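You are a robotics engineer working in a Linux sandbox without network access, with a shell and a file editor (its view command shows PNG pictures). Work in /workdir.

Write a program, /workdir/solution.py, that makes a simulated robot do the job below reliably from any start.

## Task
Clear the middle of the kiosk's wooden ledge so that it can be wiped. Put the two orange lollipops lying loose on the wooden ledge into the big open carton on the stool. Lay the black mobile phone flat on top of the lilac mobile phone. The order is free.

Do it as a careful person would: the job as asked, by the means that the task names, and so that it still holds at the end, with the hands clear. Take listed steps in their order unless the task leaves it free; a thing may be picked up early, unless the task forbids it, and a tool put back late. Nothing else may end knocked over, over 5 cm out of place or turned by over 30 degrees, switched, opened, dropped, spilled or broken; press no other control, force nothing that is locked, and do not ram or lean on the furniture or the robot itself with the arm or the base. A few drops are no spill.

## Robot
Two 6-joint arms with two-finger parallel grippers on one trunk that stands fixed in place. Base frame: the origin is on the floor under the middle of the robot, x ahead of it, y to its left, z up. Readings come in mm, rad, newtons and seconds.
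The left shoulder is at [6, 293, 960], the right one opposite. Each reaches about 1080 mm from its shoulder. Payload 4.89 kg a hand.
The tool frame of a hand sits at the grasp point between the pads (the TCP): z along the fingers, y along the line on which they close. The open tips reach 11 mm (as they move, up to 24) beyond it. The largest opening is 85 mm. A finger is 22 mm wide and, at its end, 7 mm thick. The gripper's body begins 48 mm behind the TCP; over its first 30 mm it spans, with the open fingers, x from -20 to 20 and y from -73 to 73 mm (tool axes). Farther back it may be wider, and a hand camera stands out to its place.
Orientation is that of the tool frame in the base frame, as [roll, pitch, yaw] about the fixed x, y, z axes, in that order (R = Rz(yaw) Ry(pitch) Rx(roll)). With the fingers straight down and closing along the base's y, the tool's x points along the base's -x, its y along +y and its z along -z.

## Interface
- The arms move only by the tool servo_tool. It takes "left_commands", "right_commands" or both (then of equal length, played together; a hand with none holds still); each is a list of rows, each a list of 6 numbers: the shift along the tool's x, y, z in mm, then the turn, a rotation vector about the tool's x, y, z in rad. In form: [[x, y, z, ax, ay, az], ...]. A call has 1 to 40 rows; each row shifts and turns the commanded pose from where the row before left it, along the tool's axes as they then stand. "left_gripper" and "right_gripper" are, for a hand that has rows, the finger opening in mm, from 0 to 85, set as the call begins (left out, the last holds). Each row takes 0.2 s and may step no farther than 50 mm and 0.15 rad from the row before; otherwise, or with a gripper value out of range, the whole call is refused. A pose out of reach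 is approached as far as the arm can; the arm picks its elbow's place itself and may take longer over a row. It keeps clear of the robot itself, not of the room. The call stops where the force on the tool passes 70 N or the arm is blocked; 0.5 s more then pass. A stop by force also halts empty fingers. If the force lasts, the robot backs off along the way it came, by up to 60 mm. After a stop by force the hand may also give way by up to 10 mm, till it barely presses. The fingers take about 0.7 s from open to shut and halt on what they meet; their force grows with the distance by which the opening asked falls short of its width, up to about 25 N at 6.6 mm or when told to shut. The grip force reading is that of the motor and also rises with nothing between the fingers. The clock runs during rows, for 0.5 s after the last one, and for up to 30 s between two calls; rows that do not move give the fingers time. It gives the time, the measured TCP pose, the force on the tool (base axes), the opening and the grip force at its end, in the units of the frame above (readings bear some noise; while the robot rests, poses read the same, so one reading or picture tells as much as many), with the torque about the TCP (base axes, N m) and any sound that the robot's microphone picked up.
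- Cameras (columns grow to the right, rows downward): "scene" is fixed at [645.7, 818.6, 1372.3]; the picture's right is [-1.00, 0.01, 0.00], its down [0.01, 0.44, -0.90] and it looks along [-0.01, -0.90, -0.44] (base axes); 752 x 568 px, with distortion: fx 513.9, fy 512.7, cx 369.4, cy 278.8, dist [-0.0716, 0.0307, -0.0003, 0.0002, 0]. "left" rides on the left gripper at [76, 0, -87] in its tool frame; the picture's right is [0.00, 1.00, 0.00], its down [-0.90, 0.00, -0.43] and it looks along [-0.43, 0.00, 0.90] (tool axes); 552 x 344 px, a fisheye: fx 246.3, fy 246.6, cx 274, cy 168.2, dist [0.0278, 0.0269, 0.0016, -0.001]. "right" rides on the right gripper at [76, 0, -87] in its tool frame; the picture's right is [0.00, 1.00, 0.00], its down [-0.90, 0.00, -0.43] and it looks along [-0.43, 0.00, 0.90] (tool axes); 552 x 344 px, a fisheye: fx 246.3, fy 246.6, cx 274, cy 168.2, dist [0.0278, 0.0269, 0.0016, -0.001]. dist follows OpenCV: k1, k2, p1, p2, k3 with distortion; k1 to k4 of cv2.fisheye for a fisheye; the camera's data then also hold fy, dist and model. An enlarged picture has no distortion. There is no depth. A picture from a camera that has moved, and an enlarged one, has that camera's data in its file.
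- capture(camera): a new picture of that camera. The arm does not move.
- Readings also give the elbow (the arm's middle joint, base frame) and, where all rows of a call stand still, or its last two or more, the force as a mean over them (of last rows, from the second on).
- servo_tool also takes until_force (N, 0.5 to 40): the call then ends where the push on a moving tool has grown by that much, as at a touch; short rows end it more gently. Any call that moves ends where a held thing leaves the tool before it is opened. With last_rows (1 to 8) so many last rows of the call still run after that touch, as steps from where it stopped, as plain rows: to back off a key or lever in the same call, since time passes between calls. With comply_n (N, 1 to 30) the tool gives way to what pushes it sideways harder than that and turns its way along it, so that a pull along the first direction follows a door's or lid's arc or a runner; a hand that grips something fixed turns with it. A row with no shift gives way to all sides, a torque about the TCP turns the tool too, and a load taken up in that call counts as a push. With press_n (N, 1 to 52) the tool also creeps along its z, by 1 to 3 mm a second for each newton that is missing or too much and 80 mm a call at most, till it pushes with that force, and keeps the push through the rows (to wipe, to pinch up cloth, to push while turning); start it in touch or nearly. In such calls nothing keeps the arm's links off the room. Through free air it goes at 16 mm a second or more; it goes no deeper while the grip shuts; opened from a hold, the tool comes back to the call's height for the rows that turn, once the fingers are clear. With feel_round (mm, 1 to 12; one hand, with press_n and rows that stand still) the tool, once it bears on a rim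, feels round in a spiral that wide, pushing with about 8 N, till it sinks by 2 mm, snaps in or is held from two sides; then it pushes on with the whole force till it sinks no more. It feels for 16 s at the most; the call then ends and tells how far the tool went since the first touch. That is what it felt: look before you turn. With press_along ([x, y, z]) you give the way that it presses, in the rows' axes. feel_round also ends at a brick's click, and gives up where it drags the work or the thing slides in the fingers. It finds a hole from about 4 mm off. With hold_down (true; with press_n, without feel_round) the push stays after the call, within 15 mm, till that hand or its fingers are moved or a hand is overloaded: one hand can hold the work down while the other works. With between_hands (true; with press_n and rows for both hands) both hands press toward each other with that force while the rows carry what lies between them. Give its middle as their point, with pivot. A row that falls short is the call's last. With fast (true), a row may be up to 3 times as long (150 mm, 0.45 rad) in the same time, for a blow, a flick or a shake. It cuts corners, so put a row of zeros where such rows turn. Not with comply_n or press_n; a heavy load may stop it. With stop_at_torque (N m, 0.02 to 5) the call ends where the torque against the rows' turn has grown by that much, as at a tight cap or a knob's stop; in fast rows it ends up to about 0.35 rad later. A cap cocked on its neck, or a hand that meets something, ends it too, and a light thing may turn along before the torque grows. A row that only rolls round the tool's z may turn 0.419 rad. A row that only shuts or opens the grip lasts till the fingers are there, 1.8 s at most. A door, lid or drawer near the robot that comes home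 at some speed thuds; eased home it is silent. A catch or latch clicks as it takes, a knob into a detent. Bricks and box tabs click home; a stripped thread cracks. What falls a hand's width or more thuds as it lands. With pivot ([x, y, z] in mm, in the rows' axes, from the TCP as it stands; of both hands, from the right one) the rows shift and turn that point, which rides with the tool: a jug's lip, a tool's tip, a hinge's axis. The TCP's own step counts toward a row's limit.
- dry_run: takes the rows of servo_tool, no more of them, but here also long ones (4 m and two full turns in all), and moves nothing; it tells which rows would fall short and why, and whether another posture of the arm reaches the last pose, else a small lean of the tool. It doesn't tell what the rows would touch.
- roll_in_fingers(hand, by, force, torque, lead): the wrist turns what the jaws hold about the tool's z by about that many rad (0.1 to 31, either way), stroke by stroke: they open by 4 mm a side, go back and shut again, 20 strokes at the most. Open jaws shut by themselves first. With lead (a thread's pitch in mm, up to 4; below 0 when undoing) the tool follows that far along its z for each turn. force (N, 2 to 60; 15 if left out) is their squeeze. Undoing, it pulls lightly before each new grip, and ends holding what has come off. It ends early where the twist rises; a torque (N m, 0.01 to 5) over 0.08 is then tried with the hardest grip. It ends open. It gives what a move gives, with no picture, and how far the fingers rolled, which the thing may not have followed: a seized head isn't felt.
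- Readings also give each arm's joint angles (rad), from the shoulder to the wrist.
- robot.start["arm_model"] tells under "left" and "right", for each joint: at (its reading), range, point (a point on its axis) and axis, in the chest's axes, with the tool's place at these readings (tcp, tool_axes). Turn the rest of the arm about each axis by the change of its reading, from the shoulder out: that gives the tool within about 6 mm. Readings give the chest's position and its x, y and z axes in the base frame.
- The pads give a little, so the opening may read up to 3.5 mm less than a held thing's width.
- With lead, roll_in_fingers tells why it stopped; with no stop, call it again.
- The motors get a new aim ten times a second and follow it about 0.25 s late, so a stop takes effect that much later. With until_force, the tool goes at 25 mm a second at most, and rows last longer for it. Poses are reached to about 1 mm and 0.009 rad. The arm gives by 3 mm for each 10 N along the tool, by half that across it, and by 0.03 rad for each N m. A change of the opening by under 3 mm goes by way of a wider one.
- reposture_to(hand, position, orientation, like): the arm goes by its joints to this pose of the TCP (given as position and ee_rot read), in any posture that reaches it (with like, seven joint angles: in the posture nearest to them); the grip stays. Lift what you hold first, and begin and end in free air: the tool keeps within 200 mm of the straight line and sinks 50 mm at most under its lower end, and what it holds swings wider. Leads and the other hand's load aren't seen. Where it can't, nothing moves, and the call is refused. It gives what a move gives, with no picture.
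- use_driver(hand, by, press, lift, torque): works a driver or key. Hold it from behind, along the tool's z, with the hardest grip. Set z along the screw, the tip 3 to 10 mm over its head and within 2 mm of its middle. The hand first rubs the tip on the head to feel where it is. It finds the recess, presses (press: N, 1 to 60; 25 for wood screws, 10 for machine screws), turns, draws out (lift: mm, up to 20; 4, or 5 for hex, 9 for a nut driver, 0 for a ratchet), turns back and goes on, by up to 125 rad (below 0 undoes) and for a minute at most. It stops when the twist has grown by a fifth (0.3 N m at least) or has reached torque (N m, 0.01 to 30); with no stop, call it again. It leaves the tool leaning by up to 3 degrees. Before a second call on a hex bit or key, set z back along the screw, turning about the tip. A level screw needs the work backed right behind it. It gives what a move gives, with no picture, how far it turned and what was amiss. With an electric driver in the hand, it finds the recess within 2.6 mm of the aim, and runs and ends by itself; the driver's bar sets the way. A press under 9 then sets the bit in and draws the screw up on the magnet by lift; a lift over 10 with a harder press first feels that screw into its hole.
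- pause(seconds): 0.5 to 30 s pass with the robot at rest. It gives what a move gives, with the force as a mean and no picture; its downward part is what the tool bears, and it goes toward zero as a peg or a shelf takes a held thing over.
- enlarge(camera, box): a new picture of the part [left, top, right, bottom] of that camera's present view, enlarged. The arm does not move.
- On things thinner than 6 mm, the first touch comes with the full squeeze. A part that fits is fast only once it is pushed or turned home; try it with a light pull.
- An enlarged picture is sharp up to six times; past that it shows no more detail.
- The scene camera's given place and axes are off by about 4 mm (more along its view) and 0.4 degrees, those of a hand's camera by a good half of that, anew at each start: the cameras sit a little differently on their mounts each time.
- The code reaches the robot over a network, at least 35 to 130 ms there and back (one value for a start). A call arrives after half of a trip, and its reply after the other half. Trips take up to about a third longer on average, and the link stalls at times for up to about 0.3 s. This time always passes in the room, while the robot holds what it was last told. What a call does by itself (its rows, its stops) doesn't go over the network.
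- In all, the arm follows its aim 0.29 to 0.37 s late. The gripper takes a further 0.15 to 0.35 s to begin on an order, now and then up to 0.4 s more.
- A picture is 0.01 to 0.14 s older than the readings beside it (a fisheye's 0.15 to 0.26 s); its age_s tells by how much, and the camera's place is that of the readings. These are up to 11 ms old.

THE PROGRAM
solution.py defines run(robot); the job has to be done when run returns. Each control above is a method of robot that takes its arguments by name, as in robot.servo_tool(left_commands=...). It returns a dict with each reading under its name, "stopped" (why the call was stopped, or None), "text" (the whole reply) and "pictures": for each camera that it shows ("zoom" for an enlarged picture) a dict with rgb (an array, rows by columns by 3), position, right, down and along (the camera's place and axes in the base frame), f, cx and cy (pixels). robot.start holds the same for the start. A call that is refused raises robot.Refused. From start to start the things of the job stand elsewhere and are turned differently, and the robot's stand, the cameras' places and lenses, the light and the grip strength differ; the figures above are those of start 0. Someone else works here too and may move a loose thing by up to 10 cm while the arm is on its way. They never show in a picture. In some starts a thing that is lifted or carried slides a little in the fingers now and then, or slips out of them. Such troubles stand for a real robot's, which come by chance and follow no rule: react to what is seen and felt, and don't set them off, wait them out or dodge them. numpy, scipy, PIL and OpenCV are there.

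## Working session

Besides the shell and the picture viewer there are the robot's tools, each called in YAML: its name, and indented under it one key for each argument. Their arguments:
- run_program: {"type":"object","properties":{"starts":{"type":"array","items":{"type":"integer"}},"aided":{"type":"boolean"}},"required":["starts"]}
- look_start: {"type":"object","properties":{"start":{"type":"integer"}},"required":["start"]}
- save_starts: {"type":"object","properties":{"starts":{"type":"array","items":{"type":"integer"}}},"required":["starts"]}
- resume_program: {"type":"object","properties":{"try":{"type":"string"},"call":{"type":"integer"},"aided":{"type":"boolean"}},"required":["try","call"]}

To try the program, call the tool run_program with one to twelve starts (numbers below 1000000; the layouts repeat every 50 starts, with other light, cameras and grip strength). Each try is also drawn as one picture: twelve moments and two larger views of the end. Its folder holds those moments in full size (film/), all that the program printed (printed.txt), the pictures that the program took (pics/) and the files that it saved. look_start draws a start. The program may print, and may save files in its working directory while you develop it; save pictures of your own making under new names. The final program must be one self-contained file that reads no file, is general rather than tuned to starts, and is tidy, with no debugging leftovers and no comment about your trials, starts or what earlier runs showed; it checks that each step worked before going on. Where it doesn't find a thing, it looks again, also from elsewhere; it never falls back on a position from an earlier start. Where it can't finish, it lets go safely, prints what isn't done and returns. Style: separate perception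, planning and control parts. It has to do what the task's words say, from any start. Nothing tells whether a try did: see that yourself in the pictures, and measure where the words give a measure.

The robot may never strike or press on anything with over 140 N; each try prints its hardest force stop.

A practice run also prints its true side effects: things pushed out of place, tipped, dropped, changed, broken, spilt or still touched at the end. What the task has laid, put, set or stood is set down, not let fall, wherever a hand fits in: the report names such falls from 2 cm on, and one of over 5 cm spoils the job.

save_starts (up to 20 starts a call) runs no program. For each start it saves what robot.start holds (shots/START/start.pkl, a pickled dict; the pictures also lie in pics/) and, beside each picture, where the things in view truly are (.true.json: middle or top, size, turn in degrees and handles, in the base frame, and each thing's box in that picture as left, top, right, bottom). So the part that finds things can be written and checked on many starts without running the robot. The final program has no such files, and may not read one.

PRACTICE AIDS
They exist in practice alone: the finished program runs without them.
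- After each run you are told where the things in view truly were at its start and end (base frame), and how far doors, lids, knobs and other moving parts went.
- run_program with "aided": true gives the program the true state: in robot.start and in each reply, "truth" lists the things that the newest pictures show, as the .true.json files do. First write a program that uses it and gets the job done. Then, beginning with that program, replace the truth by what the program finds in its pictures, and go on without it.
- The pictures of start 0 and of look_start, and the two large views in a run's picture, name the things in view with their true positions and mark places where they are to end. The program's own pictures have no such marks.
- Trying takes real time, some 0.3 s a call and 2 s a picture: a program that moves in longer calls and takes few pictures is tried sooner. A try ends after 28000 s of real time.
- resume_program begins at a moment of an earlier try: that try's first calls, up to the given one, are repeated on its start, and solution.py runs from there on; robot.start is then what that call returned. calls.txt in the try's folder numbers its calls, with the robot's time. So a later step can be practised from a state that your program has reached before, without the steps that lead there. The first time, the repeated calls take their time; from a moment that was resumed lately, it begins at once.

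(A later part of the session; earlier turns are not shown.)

```bash
cd /workdir && cat src/e_control.py; cat dev/harness.py
```

```text
# ======================================================================================
# Control
# ======================================================================================

class Trouble(Exception):
    """A step did not work. The job lets go, looks again and tries anew."""


class Slipped(Trouble):
    """The held thing has left the fingers."""


class Hand:
    """Moves one arm and its gripper, and keeps their latest readings."""

    MAX_ROWS = 40
    TOUCH_FORCE = 4.0

    def __init__(self, robot, name):
        self.robot, self.name = robot, name
        self.arm = Arm(name, robot.start)
        self._read(robot.start)
        self.aim = self.pose
        self.load = None

    def _read(self, reply):
        self.pose = Pose(np.array(reply[f"{self.name}_position"], float),
                         Rotation.from_euler("xyz", reply[f"{self.name}_ee_rot"]).as_matrix())
        self.opening = float(np.clip(reply[f"{self.name}_grip_width"], 0, FULL_OPENING))
        self.force = np.array(reply[f"{self.name}_contact_force"], float)
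        self.torque = np.array(reply[f"{self.name}_torque"], float)

    def follow(self, path, opening=None, **options):
        """Go through the poses, one a row. Gives why the hand stopped short, or None."""
        if opening is not None:
            options[f"{self.name}_gripper"] = float(opening)
        for first in range(0, len(path), self.MAX_ROWS):
            poses = Pose.joined([self.aim[None], path[first:first + self.MAX_ROWS]])
            back = np.swapaxes(poses.axes[:-1], 1, 2)
            rows = np.hstack([(back @ np.diff(poses.position, axis=0)[..., None])[..., 0],
                              Rotation.from_matrix(back @ poses.axes[1:]).as_rotvec()])
            reply = self.robot.servo_tool(**{f"{self.name}_commands": rows.tolist()}, **options)
            self._read(reply)
            self._update_aim(poses[-1], reply["stopped"])
            if reply["stopped"] and "left the tool" in reply["stopped"] and self.load is not None:
                self.load = None
                raise Slipped("the held thing slipped out of the fingers")
            if reply["stopped"]:
                return reply["stopped"]
        return None

    def _update_aim(self, ordered, stopped):
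        """Rows go on from the commanded pose, which the hand only nearly reaches."""
        miss = self.pose.position - ordered.position
        twist = Rotation.from_matrix(ordered.axes.T @ self.pose.axes).as_rotvec()
        if stopped or length(miss) > 3.0 or length(twist) > 0.02:
            self.aim = self.pose
        else:
            self.aim = Pose(ordered.position + miss / 2, ordered.axes @ Rotation.from_rotvec(twist / 2).as_matrix())

    def move(self, pose, opening=None, step=25.0):
        """Go straight to the pose."""
        for _ in range(3):
            stopped = self.follow(straight_path(self.aim, pose, step), opening)
            if not stopped:
                return
            if "left the tool" not in stopped:
                break
        raise Trouble(f"the {self.name} hand was {stopped}")

    def rise(self, height, step=25.0):
        self.move(raised(self.arm, self.aim, height), step=step)

    def travel(self, pose, obstacles):
        """Go to the pose by a way that is free."""
        legs = plan_route(self.arm, self.aim, pose, self.opening, obstacles, self.load)
        if legs is None:
            raise Trouble(f"no free way for the {self.name} hand")
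        stopped = self.follow(Pose.joined([part for leg in legs for part in (leg, leg[-1:])]))
        if stopped:
            raise Trouble(f"the {self.name} hand was {stopped}")

    def lower(self, pose, beyond=4.0, force=TOUCH_FORCE):
        """Feel down toward the pose. Gives how far above it the hand touched, or None if it did not."""
        stopped = self.follow(straight_path(self.aim, pose.shifted(-beyond * UP), 2.5), until_force=force)
        return self.pose.position[2] - pose.position[2] if stopped else None

    def set_fingers(self, opening):
        """Open or close the fingers and wait till they stand still."""
        self.follow(self.aim[None], opening)
        for _ in range(4):
            before = self.opening
            if abs(self.opening - opening) < 1.0:
                return
            self.rest()
            if abs(self.opening - before) < 0.6:
                return

    def rest(self):
        self._read(self.robot.pause(seconds=0.5))

    def look(self):
        """A picture taken once the arm has settled."""
        self.rest()
        return View(self.robot.capture(camera=self.name)["pictures"][self.name], self.pose, self.opening)


class Job:
    """The steps of the job, each checked before the next."""

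    HOVER = 50.0
    TRIES = 8

    def __init__(self, robot):
        self.robot = robot
        self.hands = {name: Hand(robot, name) for name in ("left", "right")}
        self.hand = None             # the one at work; the other is parked
        self.scene = Scene()
        self.in_carton = []
        self.stacked = False

    # ---- Getting about and looking ---------------------------------------------------

    def use(self, name):
        if self.hand is not self.hands[name]:
            for other in self.hands.values():
                if other.name != name:
                    self.park(other)
            self.hand = self.hands[name]

    def park(self, hand):
        hand.travel(parking_pose(hand.arm, hand.aim), obstacles_of(self.scene))

    def view_from(self, place):
        obstacles = obstacles_of(self.scene)
        pose = plan_view(self.hand.arm, self.hand.aim, np.array(place, float), obstacles)
        if pose is None:
            raise Trouble("the camera cannot get to its viewpoint")
        self.hand.travel(pose, obstacles)
        if self.hand.opening < FULL_OPENING - 3:
            self.hand.set_fingers(FULL_OPENING)
        return self.hand.look()

    def locate_furniture(self):
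        scene = self.scene
        for place in ((660, 50, 1330), (560, 120, 1360), (620, -40, 1300)):
            scene.carton = scene.carton or find_carton(self.view_from(place))
        if scene.carton is None:
            raise Trouble("the carton was not found")
        for ahead, aside in ((340, -40), (300, -120), (300, 60)):
            scene.ledge = scene.ledge or find_ledge(self.view_from((*(scene.carton.centre + (ahead, aside)), 1210)))
        if scene.ledge is None:
            raise Trouble("the ledge was not found")

    def note_things(self, view):
        scene = self.scene
        scene.lollipops = find_lollipops(view, scene.ledge)
        scene.lilac = find_lilac_phone(view, scene.ledge) or scene.lilac
        scene.black = find_black_phone(view, scene.ledge, scene.lilac)

    def survey(self, middle, enough):
        """Look at the ledge from above, and from other places for as long as something is missing."""
        ledge = self.scene.ledge
        for ahead, aside, height in ((60, 0, 260), (70, 110, 220), (70, -70, 220), (0, 40, 310)):
            self.note_things(self.view_from((ledge.front + ahead, ledge.right + middle + aside, LEDGE_Z + height)))
            if enough():
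                return True
        return False

    def hover_over(self, pose):
        """Go above the pose and look at the things from there."""
        self.hand.travel(raised(self.hand.arm, pose, self.HOVER), obstacles_of(self.scene))
        if self.hand.opening < FULL_OPENING - 3:
            self.hand.set_fingers(FULL_OPENING)
        return self.hand.look()

    def close_on(self, grasp, height):
        """Feel down to the support on both sides of a thing of this height, and close the fingers on it."""
        hand = self.hand
        closing_reach = max(0.0, lowest_tip(grasp.pose.axes, grasp.opening) - lowest_tip(grasp.pose.axes, grasp.width))
        on_support = grasp.pose.shifted(-(closing_reach + TIP_GAP) * UP)
        if abs(hand.opening - grasp.opening) > 3:
            hand.set_fingers(grasp.opening)
        hand.move(raised(hand.arm, on_support, height + 8), step=12.0)
        touch = hand.lower(on_support)
        if touch is not None and touch > 4.0:
            raise Trouble("a finger came down on something")
        hand.move(grasp.pose.shifted((touch or 0.0) * UP))
        hand.set_fingers(0.0)
        if not grasp.width - 6.0 < hand.opening < grasp.width + 4.0:
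            raise Trouble("the fingers did not close on the thing")

    def let_go(self):
        """Set down whatever is held, open the fingers and lift them clear."""
        hand = self.hand
        if hand.load is not None:
            hand.load = None
            over_ledge = hand.pose.position[0] > self.scene.ledge.front
            hand.lower(hand.aim, hand.pose.position[2] - (LEDGE_Z if over_ledge else CARTON_FLOOR_Z))
        hand.set_fingers(min(hand.opening + 10, FULL_OPENING))
        if hand.pose.position[2] < LEDGE_Z + 60:
            hand.rise(30.0, step=10.0)

    # ---- Lollipops -------------------------------------------------------------------

    def lollipop_step(self):
        """Put one more lollipop into the carton. Gives True once there is none left on the ledge."""
        scene = self.scene
        self.use("left")
        self.survey(370, lambda: len(scene.lollipops) + len(self.in_carton) >= 2)
        if not scene.lollipops:
            return True
        lollipop, grasp = self.take_lollipop()
        self.lay_lollipop(lollipop, grasp)
        return False

    def choose_lollipop(self):
        for hand in self.hands.values():
            options = [(*plan_lollipop_grasp(hand.arm, hand.aim, one, self.scene), one) for one in self.scene.lollipops]
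            _, grasp, lollipop = min(options, key=lambda option: option[0])
            if grasp is not None:
                return lollipop, grasp
        raise Trouble("no hand can get at a lollipop")

    def take_lollipop(self):
        scene = self.scene
        for _ in range(4):
            planned, grasp = self.choose_lollipop()
            self.use(grasp.arm.name)
            scene.lollipops = find_lollipops(self.hover_over(grasp.pose), scene.ledge)
            if not scene.lollipops:
                break
            lollipop = min(scene.lollipops, key=lambda one: length(one.ball - planned.ball))
            turn = wrapped(lollipop.yaw - planned.yaw)
            if length(lollipop.ball - planned.ball) < 6.0 and abs(turn) < 6 * DEG:
                grasp = replace(grasp, pose=moved_along(grasp.pose, planned.ball, lollipop.ball, turn))
                self.close_on(grasp, 2 * BALL_RADIUS)
                self.hand.load = lollipop_load(lollipop, self.hand.pose)
                scene.lollipops = [other for other in scene.lollipops if other is not lollipop]
                return lollipop, grasp
        raise Trouble("the lollipop is not where it was seen")

    def lay_lollipop(self, lollipop, grasp):
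        hand, scene = self.hand, self.scene
        depth = CARTON_RIM_Z - CARTON_FLOOR_Z + 40
        for _ in range(3):
            laying = plan_lollipop_laying(grasp, lollipop, scene.carton, self.in_carton)
            if laying is None:
                raise Trouble("the hand does not fit into the carton")
            hand.travel(laying.shifted(depth * UP), obstacles_of(scene))
            view = hand.look()
            if not shows_lollipop(view, hand.pose.to_base(hand.load[:, :3])):
                hand.load = None
                raise Slipped("the lollipop is not in the fingers")
            carton = find_carton(view)
            if carton is None or length(carton.centre - scene.carton.centre) < 10.0:
                break
            scene.carton = carton
        hand.move(laying.shifted(20 * UP), step=32.0)
        if hand.lower(laying, beyond=20.0) is None:
            raise Trouble("the carton's floor was not felt")
        ball, end = hand.pose.to_base(hand.load[[0, -1], :3])[:, :2]
        hand.load = None
        hand.set_fingers(grasp.opening)
        hand.move(laying.shifted(self.HOVER * UP), step=12.0)
        lying = find_lollipops_near(hand.look(), ball, CARTON_FLOOR_Z)
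        self.in_carton.append(Lollipop(ball, np.arctan2(*(end - ball)[::-1]), CARTON_FLOOR_Z))
        hand.move(laying.shifted(depth * UP), step=32.0)

    # ---- The phone -------------------------------------------------------------------

    def phone_step(self):
        """Work toward the black phone lying on the lilac one. Gives True once it is seen to."""
        scene = self.scene
        self.use("right")
        if not self.survey(150, lambda: scene.black and scene.lilac):
            raise Trouble("a phone was not found")
        self.stacked = scene.black.bottom > LEDGE_Z and length(scene.black.centre - scene.lilac.centre) < 22.0
        if self.stacked:
            return True
        grasp, laying = self.reach_phone()
        self.close_on(grasp, PHONE_THICKNESS)
        self.lay_phone(laying)
        return False

    def reach_phone(self):
        """Bring the right hand over the black phone, first sliding that to where it can be gripped if need be."""
        scene, taker = self.scene, self.hands["right"].arm
        slides = None
        for _ in range(10):
            layings = plan_layings(taker, scene)
            layings = [one for one in layings if one.cost <= min(other.cost for other in layings) + 7.0]
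            plan = plan_phone_grasp(taker, scene, layings)
            if plan is not None:
                grasp, laying = plan
                self.use("right")
                pose = self.confirm_phone(grasp.pose, grasp.pose)
                if pose is not None:
                    return replace(grasp, pose=pose), laying
                continue
            slides = slides or SlidePlanner(taker, scene, layings)
            stroke = slides.plan([taker, self.hands["left"].arm], scene.black)
            if stroke is None:
                break
            self.use(stroke.arm.name)
            path = self.confirm_phone(stroke.path[0], stroke.path)
            if path is not None:
                slides.visited.append(scene.black)
                self.slide_phone(replace(stroke, path=path))
        raise Trouble("the black phone cannot be brought within grasp")

    def confirm_phone(self, pose, plan):
        """Look from above the pose. Gives the plan's poses adjusted to what is seen, or None if a phone has moved."""
        scene = self.scene
        black, lilac = scene.black, scene.lilac
        self.note_things(self.hover_over(pose))
        if scene.black is None:
            raise Trouble("the black phone is not where it was seen")
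        turn = wrapped(scene.black.yaw - black.yaw, np.pi)
        if max(length(scene.black.centre - black.centre), length(scene.lilac.centre - lilac.centre) / 2,
               80 * abs(turn)) > 5.0:
            return None
        return moved_along(plan, black.centre, scene.black.centre, turn)

    def slide_phone(self, stroke):
        hand, start = self.hand, stroke.path[0]
        if stroke.opening < FULL_OPENING:
            hand.set_fingers(stroke.opening)
        hand.move(raised(hand.arm, start, 8.0), step=12.0)
        touch = hand.lower(start)
        if touch is None or touch > 4.0:
            raise Trouble("the fingertips did not come down on the phone")
        hand.follow(stroke.path[[0, 0, 0, *range(len(stroke.path)), -1]].shifted(touch * UP),
                    press_n=14.0, press_along=(-UP @ hand.aim.axes).tolist())
        hand.aim = hand.pose
        hand.rise(15.0, step=5.0)
        self.scene.black = None
        self.note_things(self.hover_over(stroke.path[-1]))
        if self.scene.black is None:
            raise Trouble("the black phone was not seen after sliding it")

    def lay_phone(self, laying):
        hand, scene = self.hand, self.scene
        phone, scene.black = scene.black, None
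        hand.load = at_height(hand.pose.to_tool(phone_outline(phone.centre, phone.yaw, phone.bottom)), 0.0)
        hand.rise(LEDGE_Z + PHONE_LIFT - phone.bottom, step=8.0)
        hand.look()
        hand.travel(laying.pose.shifted((PHONE_LIFT - PHONE_THICKNESS) * UP), obstacles_of(scene))
        hand.look()
        touch = hand.lower(laying.pose, force=6.0)
        if touch is None:
            raise Trouble("the lilac phone was not felt under the black one")
        hand.load = None
        hand.set_fingers(PHONE_RELEASE_OPENING)
        hand.rise(35.0, step=7.0)

    # ---- The whole -------------------------------------------------------------------

    def persist(self, step):
        """Repeat the step till it says that it is done, letting go and starting anew after any trouble."""
        for _ in range(self.TRIES):
            try:
                if step() is not False:
                    return True
            except (Trouble, self.robot.Refused) as trouble:
                print(f"Trying again: {trouble}")
                self.let_go()
        return False

    def do(self):
        self.use("left")
        if self.persist(self.locate_furniture):
            self.persist(self.lollipop_step)
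            self.persist(self.phone_step)
        self.park(self.hand)


def run(robot):
    Job(robot).do()


# ======================= practice harness (not part of the final program) ==============
import pickle as _pk, time as _tm
_print=print; _TR=[]
def print(*a):
    t=' '.join(map(str,a)); _TR.append(t)
    if not t.startswith((' ','cpu')): _print(t)
_LOG=[]; _ST={'truth':[], 'known':{}}
class _Rec:
    def __init__(s,r): s._r=r; s.start=r.start; s.Refused=r.Refused
    def __getattr__(s,n):
        f=getattr(s._r,n)
        def g(**k):
            r=f(**k); _ST['n']=_ST.get('n',0)+1
            if n=='capture': _ST['truth']=r.get('truth') or []
            elif n=='servo_tool':
                h='left' if 'left_commands' in k else 'right'
                print('  #%d t%.1f %s rows%d'%(_ST['n'],r['clock'],h,len(k[h+'_commands'])),{a:b for a,b in k.items() if 'commands' not in a and a!='press_along'},r[h+'_position'],'w',r[h+'_grip_width'],'gf',r[h+'_gripper_force'],'F',r[h+'_contact_force'],(r['stopped'] or '')[11:70],[(a,r[a]) for a in r if 'reach' in a or 'sound' in a or 'heard' in a])
            return r
        return g
_look=Hand.look
def _look2(self):
    import sys
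    v=_look(self); v.truth=_ST['truth']; f=sys._getframe(1); tag=f.f_code.co_name+'<'+f.f_back.f_code.co_name
    _LOG.append(dict(picture=dict(v.picture),position=self.pose.position,axes=self.pose.axes,opening=self.opening,truth=v.truth,tag=tag,load=self.load,call=_ST['n']))
    print(' LOOK',len(_LOG)-1,tag,[(t['name'][:3],*t.get('centre',t.get('top')),t.get('yaw'),t.get('tilt')) for t in v.truth if t['name']=='mobile phone' or (t['name']=='lollipop' and t['centre'][1]<380)])
    return v
Hand.look=_look2
_run=run
def run(robot):
    try: _run(_Rec(robot))
    finally: _pk.dump(_LOG,open('log.pkl','wb')); print('cpu',_tm.process_time()); open('trace.txt','w').write('\n'.join(_TR).replace('.0,',',').replace('.0)',')'))
```

```bash
cd /workdir && for f in dev/data.py dev/moves.py dev/lg.py dev/p1.py dev/p2.py dev/p3.py dev/t5.py dev/t6.py; do echo "#### $f"; cat $f; done; ls runs; ls runs/007_start1; cat shots/0/*.true.json 2>/dev/null | head -c 300; ls shots/0 shots/0/pics
```

```text
#### dev/data.py
import pickle,glob,json,re,numpy as np
def offset(s):
    t=json.load(open(f'/workdir/shots/{s%50}/pics/000_scene.true.json'))['things']
    return np.array(t[1]['top'][:2])-[634,36]
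def looks(pats):
    for pat in pats:
        for f in sorted(glob.glob(f'/workdir/runs/{pat}/log.pkl')):
            s=int(re.search(r'start(\d+)',f)[1])
            for i,e in enumerate(pickle.load(open(f,'rb'))):
                e.update(start=s,i=i,run=f.split('/')[-2],off=offset(s)); yield e

_C={}
def view(e,G):
    k=(e['run'],e.get('hand') or ('left' if e['position'][1]-e['off'][1]>-100 and not any(w in e['tag'] for w in ('phone',)) or 'lolli' in e['tag'] else 'right'))
    if 'camera_offset' in e: _C[k]=e['camera_offset']
    if k not in _C:
        st=pickle.load(open(f"/workdir/shots/{e['start']}/start.pkl",'rb')); n=k[1]
        _C[k]=G['measure_camera_offset'](st['pictures'][n],G['Pose'](np.array(st[n+'_position']),G['Rotation'].from_euler('xyz',st[n+'_ee_rot']).as_matrix()),85.)
    return G['View'](e['picture'],G['Pose'](e['position'],e['axes']),e['opening'],_C[k])
#### dev/moves.py
import sys,pickle,numpy as np,re
# print the looks at which the truth of phones / lollipops changed, and trouble lines
for r in sys.argv[1:]:
    print('==',r); last=None; prev=[]
    for l in open(f'runs/{r}/trace.txt'):
        l=l.rstrip()
        if l.startswith(' LOOK'):
            head,rest=l.split('[',1); now=set(eval('['+rest))
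            if last is None: print(l); last=now
            else:
                new=[t for t in now-last if not any(t[0]==o[0] and max(abs(a-b) for a,b in zip(t[1:],o[1:]))<2 for o in last)]
                if new: print(head,'after',prev[-1].split()[0],new)
                last|=now
        elif l.startswith('  #'):
            prev.append(l)
            if 'blocked' in l or 'reach' in l or 'passed' in l or 'thud' in l: print(l[:260])
        else: print(l[:200])
#### dev/lg.py
import sys,pickle,cv2,numpy as np
# usage: lg.py out cols width run:idx,idx ...
out,cols,w=sys.argv[1],int(sys.argv[2]),int(sys.argv[3]); ims=[]
for a in sys.argv[4:]:
    r,ii=a.split(':'); L=pickle.load(open(f'runs/{r}/log.pkl','rb'))
    for i in (range(len(L)) if ii=='all' else map(int,ii.split(','))):
        e=L[i]; im=np.asarray(e['picture']['rgb'])[...,::-1].astype(np.uint8).copy()
        im=cv2.resize(im,(w,im.shape[0]*w//im.shape[1]),interpolation=cv2.INTER_CUBIC if w>im.shape[1] else cv2.INTER_AREA)
        cv2.putText(im,f'{r}:{i} {e["tag"]}',(3,12),0,.4,(0,255,255)); ims.append(im)
        z=e['axes'][:,2]
        if ii!='all': print(r,i,e['position'].round(),'lean',round(np.degrees(np.arccos(-z[2]))),'head',round(np.degrees(np.arctan2(z[1],z[0]))),'y',e['axes'][:,1].round(2),'cam',np.round(e['picture']['position']))
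while len(ims)%cols: ims.append(ims[0]*0)
cv2.imwrite(out,np.vstack([np.hstack(ims[k:k+cols]) for k in range(0,len(ims),cols)]))
#### dev/p1.py
import sys,time; sys.path.insert(0,'dev'); import data
exec(open('dev/core.py').read())
np.set_printoptions(suppress=True,precision=1,linewidth=200)
_fb=fit_box; S=[]
def fit_box(*a): r=_fb(*a); S.append(r[2]); return r
for e in data.looks(sys.argv[1:]):
    v=data.view(e,globals()); o=e['off']
    if e['i']==0:
        t=time.time(); c=find_carton(v); print(e['run'],'carton',c and (c.centre-o-(546,20),round(c.yaw/DEG,1)),S[-1],round(time.time()-t,2),end=' ')
    if e['i']==1:
        l=find_ledge(v); print('ledge',l and (l.front-o[0],l.right-o[1]))
#### dev/p2.py
import sys,time; sys.path.insert(0,'dev'); import data
exec(open('dev/core.py').read())
np.set_printoptions(suppress=True,precision=1,linewidth=200)
_fb=fit_box; S=[]
def fit_box(*a): r=_fb(*a); S.append(r[2]); return r
_mr=match_rectangle; M=[]
def match_rectangle(*a): r=_mr(*a); M.append(r[2]); return r
def err(p,T):
    if p is None: return 'None'
    t=min(T,key=lambda t:length(t.centre-p.centre)+abs(t.bottom-p.bottom)); return f'{p.centre-t.centre} {wrapped(p.yaw-t.yaw,np.pi)/DEG:.1f}'
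seen=set()
for e in data.looks(sys.argv[1:]):
    v=data.view(e,globals()); o=e['off']; l=Ledge(850+o[0],-308+o[1])
    T=[Phone(np.array(t['centre'][:2]),wrapped((t['yaw']+90)*DEG,np.pi),930. if t['centre'][2]<939 else 939.) for t in e['truth'] if t['name']=='mobile phone']
    key=(e['run'],str([(t.centre//6) for t in T]),str(e['position']//15))
    if key in seen or e['i']<10: continue
    seen.add(key)
    if e['tag']=='view_from<survey' and e['position'][1]<0:
        li=find_lilac_phone(v,l); a=f'lilac {err(li,T)} {M[-1]:.2f} {S[-1] if li else ""}'
        b=find_black_phone(v,l,li or T[-1]); print(e['run'],e['i'],a,f'| black {err(b,T)} {M[-1]:.2f} {S[-1]}')
    elif 'confirm_phone' in e['tag']:
        b=track_phone(v,replace(T[0],centre=T[0].centre+(3,-3),yaw=T[0].yaw+.03)); print(e['run'],e['i'],'      track',err(b,T),S[-1],'camz',round(v.position[2]))
#### dev/p3.py
import sys,time; sys.path.insert(0,'dev'); import data
exec(open('dev/core.py').read())
np.set_printoptions(suppress=True,precision=1,linewidth=200)
for e in data.looks(sys.argv[1:]):
    if not('lolli' in e['tag'] or e['i'] in (2,10)) or e['i']>10 or e['i'] in (4,): continue
    v=data.view(e,globals()); o=e['off']; l=Ledge(850+o[0],-308+o[1]); inc='lay_' in e['tag']
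    z=684. if inc else 930.
    T=[Lollipop(np.array(t['centre'][:2])-35*unit(t['yaw']*DEG),t['yaw']*DEG) for t in e['truth'] if t['name']=='lollipop' and z<t['centre'][2]<z+25 and t['centre'][1]<380]
    t0=time.time(); F=find_lollipops(v,level_grid((480+o[0],830+o[0]),(-160+o[1],240+o[1])) if inc else ledge_grid(l),z); out=''
    for f in F:
        t=min(T,key=lambda t:length(t.ball-f.ball),default=None)
        if t is None or length(t.ball-f.ball)>15: out+=f' FALSE{(f.ball-o).round()}'
        else: out+=(' COLA' if abs(t.yaw)>2.8 else ' ')+f'{turned(f.ball-t.ball,-t.yaw)} {wrapped(f.yaw-t.yaw)/DEG:.1f}'
        out+=' (%.2f %.2f)'%f.scores
    print(e['run'][4:],e['i'],e['tag'][:5],len(T),out,f't{time.time()-t0:.1f}')
#### dev/t5.py
import sys,pickle,time,json; sys.path.insert(0,'dev')
exec(open('src/a_common.py').read()+open('src/c_planning.py').read()+open('src/d_plans.py').read())
rng=np.random.default_rng(0)
for s in map(int,sys.argv[1:]):
    st=pickle.load(open(f'shots/{s}/start.pkl','rb')); R=Arm('right',st); L=Arm('left',st)
    t=json.load(open(f'shots/{s}/pics/000_scene.true.json'))['things']
    o=np.array(t[1]['top'][:2])-[634,36]
    ph=[Phone(np.array(x['centre'][:2]),wrapped((x['yaw']+90)*DEG,np.pi)) for x in t[3:5]]
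    lo=[Lollipop(np.array(x['centre'][:2])-35*unit(x['yaw']*DEG),x['yaw']*DEG) for x in (t[0],t[2])]
    sc=Scene(Carton(np.array([546,20])+o,10*DEG),Ledge(850+o[0],-308+o[1]),ph[0],ph[1],lo)
    t0=time.time(); now=parking_pose(L,Pose(np.array(st['left_position']),Rotation.from_euler('xyz',st['left_ee_rot']).as_matrix())); out=f'{s} {o} '
    if s<6:
      while sc.lollipops:
        (c,g),l=min(((plan_lollipop_grasp(L,now,l,sc),l) for l in sc.lollipops),key=lambda x:x[0][0])
        d=plan_lollipop_laying(g,l,sc.carton,[]); out+=f'[w{g.width} lean{np.degrees(np.arccos(-g.pose.axes[2,2])):.0f} drop{d.position.round()} z{d.axes[:,2].round(2)} {clearance(L,d[None],20,carton_obstacles(sc.carton)).round()}]'
        sc.lollipops=[x for x in sc.lollipops if x is not l]
    sc.lollipops=[]
    lay=plan_layings(R,sc); best=min(l.cost for l in lay); lay=[l for l in lay if l.cost<=best+7]
    out+=f' best {best:.1f} n{len(lay)} t{time.time()-t0:.1f}'; sp=None
    for k in range(8):
        out+=f' ({sc.black.centre[0]-o[0]:.0f},{sc.black.centre[1]-o[1]:.0f},{sc.black.yaw/DEG:.0f})'
        g=plan_phone_grasp(R,sc,lay)
        if g: out+=f' TAKE lean{g[1].lean/DEG:.0f} {g[1].camera_ahead} cost{g[1].cost:.1f}'; break
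        sp=sp or SlidePlanner(R,sc,lay)
        k=sp.plan([R,L],sc.black); sp.visited.append(sc.black)
        if k is None: out+=' FAIL'; break
        a,b=k.path[0],k.path[-1]; turn=Rotation.from_matrix(b.axes@a.axes.T).as_rotvec()[2]
        c=b.to_base(a.to_tool(at_height(sc.black.centre,939))[None])[0,:2]
        out+=f' {k.arm.name[0]}{k.opening:.0f}/{np.degrees(np.arccos(-a.axes[2,2])):.0f}'
        sc.black=Phone(c+rng.normal(0,2,2),sc.black.yaw+turn*rng.uniform(.7,1))
    print(out,f't{time.time()-t0:.1f}',flush=True)
#### dev/t6.py
import sys,pickle,time
exec(open('dev/core.py').read())
np.set_printoptions(suppress=True,precision=2,linewidth=200)
st=pickle.load(open('shots/0/start.pkl','rb')); L=Arm('left',st)
for o in map(np.array,((-50,0),(-50,50),(0,0),(0,50),(50,0),(50,50))):
    lo=[Lollipop(np.array(c)+o-35*unit(y*DEG),y*DEG) for c,y in (((934,141),-15),((915,98),-30))]
    sc=Scene(Carton(np.array([547,21])+o,9.8*DEG),Ledge(850+o[0],-308+o[1]),None,None,lo)
    now=plan_view(L,parking_pose(L,Pose(np.array(st['left_position']),Rotation.from_euler('xyz',st['left_ee_rot']).as_matrix())),np.array([910+o[0],62+o[1],1190.]),obstacles_of(sc))
    while sc.lollipops:
        (c,g),l=min(((plan_lollipop_grasp(L,now,l,sc),l) for l in sc.lollipops),key=lambda x:x[0][0])
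        t=time.time(); load=lollipop_load(l,g.pose); d=plan_lollipop_laying(L,g.pose,g.width,load,sc)
        sc.lollipops=[x for x in sc.lollipops if x is not l]
        if d is None: print(o,'NONE'); continue
        b,e=d.to_base(load[[0,-1],:3]); sc.in_carton.append(Lollipop(b[:2],np.arctan2(*(e-b)[1::-1]),684.))
        print(o,f'w{g.width} lean{np.degrees(np.arccos(-g.pose.axes[2,2])):.0f} ball',turned(b[:2]-sc.carton.centre,-sc.carton.yaw).round(),(b[2]-698.5).round(),'end',turned(e[:2]-sc.carton.centre,-sc.carton.yaw).round(),(e[2]-686).round(),'z',d.axes[:,2],'room',clearance(L,d[None],g.width+10,carton_obstacles(sc.carton,0.),load),'roll',L.joints(g.pose)[0][5].round(1),L.joints(d)[0][5].round(1),f't{time.time()-t:.1f}')
003_start0
004_start1
005_start5
006_start0
007_start1
007_start12
007_start14
007_start2
007_start3
007_start4
007_start5
007_start6
007_start7
007_start9
008_start4
009_start4
010_start9
011_start7
012_start7
calls.txt
film
film.png
log.pkl
pics
printed.txt
solution.py
trace.txt
shots/0:
pics
start.pkl

shots/0/pics:
000_left.json
000_left.png
000_left.true.json
000_right.json
000_right.png
000_right.true.json
000_scene.json
000_scene.png
000_scene.true.json
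```

View /workdir/start0/pics/000_scene.png

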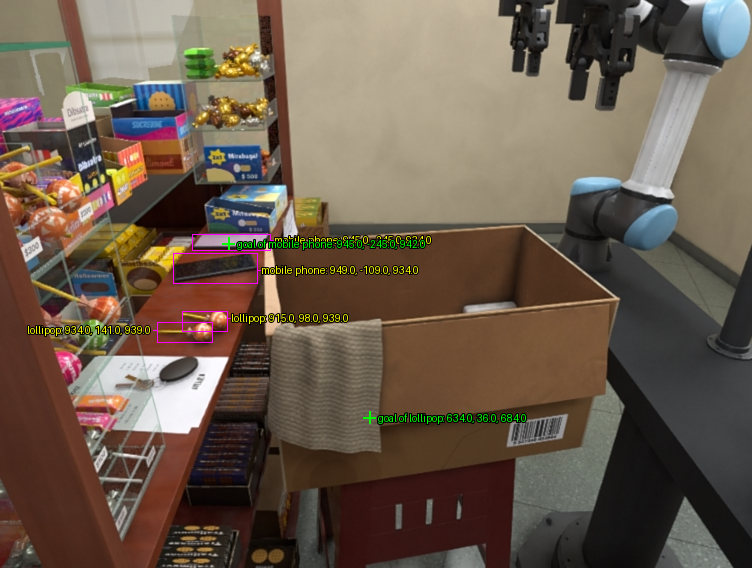

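```bash
cd /workdir && cut -c1-200 runs/007_start2/trace.txt | grep -v LOOK | head -70; python dev/lg.py dev/a.jpg 4 400 007_start2:all
```

```text
  #1 t2.6 right rows9 {} [490.2, -390.4, 1261.8] w 85.4 gf 0.0 F [-0.1, -0.4, -0.2]  []
  #2 t8.8 left rows27 {} [628.2, 49.8, 1209.9] w 85.6 gf 0.2 F [0, -0.4, 0.0]  []
  #5 t12.7 left rows10 {} [855.1, -18.8, 1090.6] w 85.6 gf 0.1 F [0.7, 0, 0.2]  []
  #8 t15.4 left rows4 {} [878.1, 60.5, 1070.6] w 85.6 gf 0.0 F [-0.2, 0, -0.4]  []
  #11 t21.9 left rows22 {} [909.3, 100.9, 1004.7] w 85.6 gf 0.0 F [-0.4, 0.1, -0.4]  []
  #14 t24.9 left rows1 {'left_gripper': 20.0} [909.2, 100.9, 1004.8] w 20.4 gf 0.0 F [0.4, 0.2, 0.9]  []
  #15 t26.0 left rows2 {} [910.3, 99.1, 992.8] w 20.4 gf 0.0 F [-0.4, -0.4, 1.5]  []
  #16 t30.3 left rows17 {'until_force': 4.0} [911.6, 99.8, 955.5] w 20.4 gf 0.0 F [0.3, -0.6, 1.1] row 17 (left hand): the force on the tool changed by as muc []
  #17 t31.3 left rows1 {} [910.2, 100.2, 955.7] w 20.4 gf 0.0 F [-0.2, 0.9, 0.1]  []
  #18 t32.8 left rows1 {'left_gripper': 0.0} [910.2, 100.2, 955.8] w 4.1 gf 37.7 F [-0.2, -0.6, 0.3]  []
  #20 t37.6 left rows13 {} [671.2, -24.2, 1060.4] w 4.1 gf 38.2 F [1, -0.3, -0.4]  []
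  #23 t41.8 left rows11 {} [668.8, -27.1, 730.2] w 4.1 gf 38.4 F [-0.6, -0.4, 0.4]  []
  #24 t44.4 left rows17 {'until_force': 4.0} [669.8, -25.4, 711.1] w 4.1 gf 37.9 F [0.3, -1, 0.8] row 10 (left hand): the force on the tool changed by as muc []
  #25 t45.8 left rows1 {'left_gripper': 20.0} [669.9, -25.3, 711.7] w 20.2 gf 0.0 F [-0.1, 0.3, 1.7]  []
  #26 t47.5 left rows5 {} [670.6, -23.8, 759.8] w 20.2 gf 0.0 F [0.1, -1.6, 0.2]  []
  #29 t51.5 left rows10 {} [668.4, -27.7, 1056.6] w 20.2 gf 0.1 F [0.2, -0.2, 0.0]  []
  #30 t56.3 left rows20 {} [883.4, 75.3, 1068.8] w 20.2 gf 0.0 F [-0.6, 0.3, 0.9]  []
  #31 t58.2 left rows1 {'left_gripper': 85.0} [883.3, 75.2, 1068.8] w 84.9 gf 0.1 F [0.1, -0.2, -0.5]  []
  #34 t61.2 left rows5 {} [900.2, 150.1, 1004.3] w 84.9 gf 0.0 F [-0.2, 0.2, -0.5]  []
  #37 t64.0 left rows1 {'left_gripper': 46.0} [900, 149.9, 1004.6] w 45.9 gf 0.1 F [0.3, -1.2, 0.0]  []
  #38 t65.1 left rows2 {} [900.5, 150.2, 989.8] w 45.9 gf 0.2 F [0, 0.4, -0.5]  []
  #39 t69.4 left rows17 {'until_force': 4.0} [900.1, 151.1, 952.6] w 45.9 gf 0.3 F [-0.3, 0, 1.1] row 17 (left hand): the force on the tool changed by as muc []
  #40 t70.3 left rows1 {} [899.2, 150.5, 954.3] w 45.9 gf 0.0 F [-0.6, 0.5, 0.0]  []
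  #41 t72.6 left rows1 {'left_gripper': 0.0} [899.1, 150.4, 954.6] w 27.8 gf 42.6 F [-0.2, 0.4, 0.2]  []
  #43 t83.0 left rows40 {} [705.9, 48.5, 1056.4] w 27.5 gf 42.9 F [0.4, 0.2, -0.2]  []
  #44 t86.6 left rows14 {} [628.5, 33.5, 1055.2] w 27.5 gf 43.0 F [0.3, 0.5, 0.0]  []
  #47 t90.7 left rows11 {} [628.3, 32.4, 728.8] w 27.5 gf 42.8 F [-0.5, 0.8, -0.1]  []
  #48 t92.8 left rows17 {'until_force': 4.0} [628.2, 33.8, 714.2] w 27.5 gf 42.5 F [0.3, 0.6, 1.0] row 8 (left hand): the force on the tool changed by as much []
  #49 t94.2 left rows1 {'left_gripper': 46.0} [628.5, 33.9, 715.0] w 46.1 gf 0.1 F [1.1, -0.7, 1.9]  []
  #50 t95.8 left rows4 {} [627.8, 32.7, 757.6] w 45.6 gf 0.1 F [0.5, 0, 0.8]  []
  #53 t99.7 left rows10 {} [630.4, 33, 1056.9] w 45.6 gf 0.1 F [0.7, 0.2, 0.3]  []
  #54 t102.5 left rows10 {} [879.9, 60.4, 1069.7] w 45.6 gf 0.1 F [-0.1, -0.2, 1.0]  []
  #55 t104.1 left rows1 {'left_gripper': 85.0} [879.9, 60.4, 1069.6] w 85.3 gf 0.0 F [0.6, -1, 0.6]  []
  #58 t110.2 left rows21 {} [488.6, 389.6, 1262.1] w 85.3 gf 0.0 F [0.1, -0.5, 0.0]  []
  #59 t117.0 right rows30 {} [879.6, -153.1, 1071.1] w 85.4 gf 0.0 F [-0.7, 0.1, 0.0]  []
  #62 t124.0 right rows22 {} [907.1, -69.1, 1003.0] w 85.4 gf 0.1 F [0.5, -0.7, 0.4]  []
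  #65 t126.8 right rows4 {} [906, -68.9, 961.3] w 85.4 gf 0.0 F [-0.7, -0.5, 0.2]  []
  #66 t128.6 right rows5 {'until_force': 4.0} [906.6, -68.5, 952.5] w 85.4 gf 0.1 F [-0.1, -0.3, 0.6] row 5 (right hand): the force on the tool changed by as muc []
  #67 t133.4 right rows20 {'press_n': 14.0} [931.6, -44.5, 952.0] w 85.9 gf 2.1 F [-0.1, -1.8, 14.3]  []
  #68 t135.0 right rows4 {} [932.7, -44.1, 957.8] w 85.4 gf 0.2 F [0, 0.4, -0.8]  []
  #69 t136.4 right rows3 {} [924.8, -46.3, 1003.5] w 85.4 gf 0.0 F [-0.5, -0.4, -0.7]  []
  #72 t141.1 right rows13 {} [928.8, -47.7, 998.8] w 85.4 gf 0.1 F [-0.3, 0, -0.6]  []
  #75 t143.8 right rows4 {} [928.6, -47.5, 962.1] w 85.4 gf 0.1 F [-0.1, -0.3, -0.2]  []
  #76 t146.5 right rows9 {'until_force': 4.0} [928.6, -47.3, 945.0] w 85.4 gf 0.6 F [0.7, 0.6, -0.2] row 9 (right hand): the force on the tool changed by as muc []
  #77 t147.4 right rows1 {} [927.8, -47.9, 948.7] w 85.4 gf 0.1 F [0.2, -0.5, -0.2]  []
  #78 t149.5 right rows1 {'right_gripper': 0.0} [927.8, -48.2, 949.0] w 74.7 gf 42.7 F [-0.6, -0.2, 0.5]  []
  #80 t152.2 right rows4 {} [928.8, -47, 971.1] w 74.7 gf 42.5 F [-0.5, -0.5, -1.8]  []
  #83 t158.6 right rows22 {} [940.2, -245.7, 973.3] w 74.7 gf 42.0 F [-0.1, 0.6, -2.3]  []
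  #86 t162.6 right rows8 {'until_force': 6.0} [941.4, -244.6, 958.0] w 74.7 gf 42.7 F [-0.2, -0.2, 1.3] row 8 (right hand): the force on the tool changed by as muc []
  #87 t164.5 right rows1 {'right_gripper': 80.0} [941.4, -244.7, 957.9] w 80.4 gf 0.1 F [0.6, -0.5, 0.0]  []
  #88 t166.4 right rows6 {} [941.7, -245.5, 991.6] w 80.4 gf 0.0 F [-0.5, 0, 0.1]  []
  #89 t172.4 right rows26 {} [879.5, -153.9, 1070.2] w 80.4 gf 0.1 F [-0.5, 0.1, 0.1]  []
  #90 t173.8 right rows1 {'right_gripper': 85.0} [879.5, -154, 1070.2] w 85.2 gf 0.0 F [0.9, -0.5, 1.2]  []
  #93 t179.6 right rows19 {} [490.2, -389.7, 1263.4] w 85.2 gf 0.0 F [-0.4, -0.3, -0.3]  []
cpu 2.872472652
```

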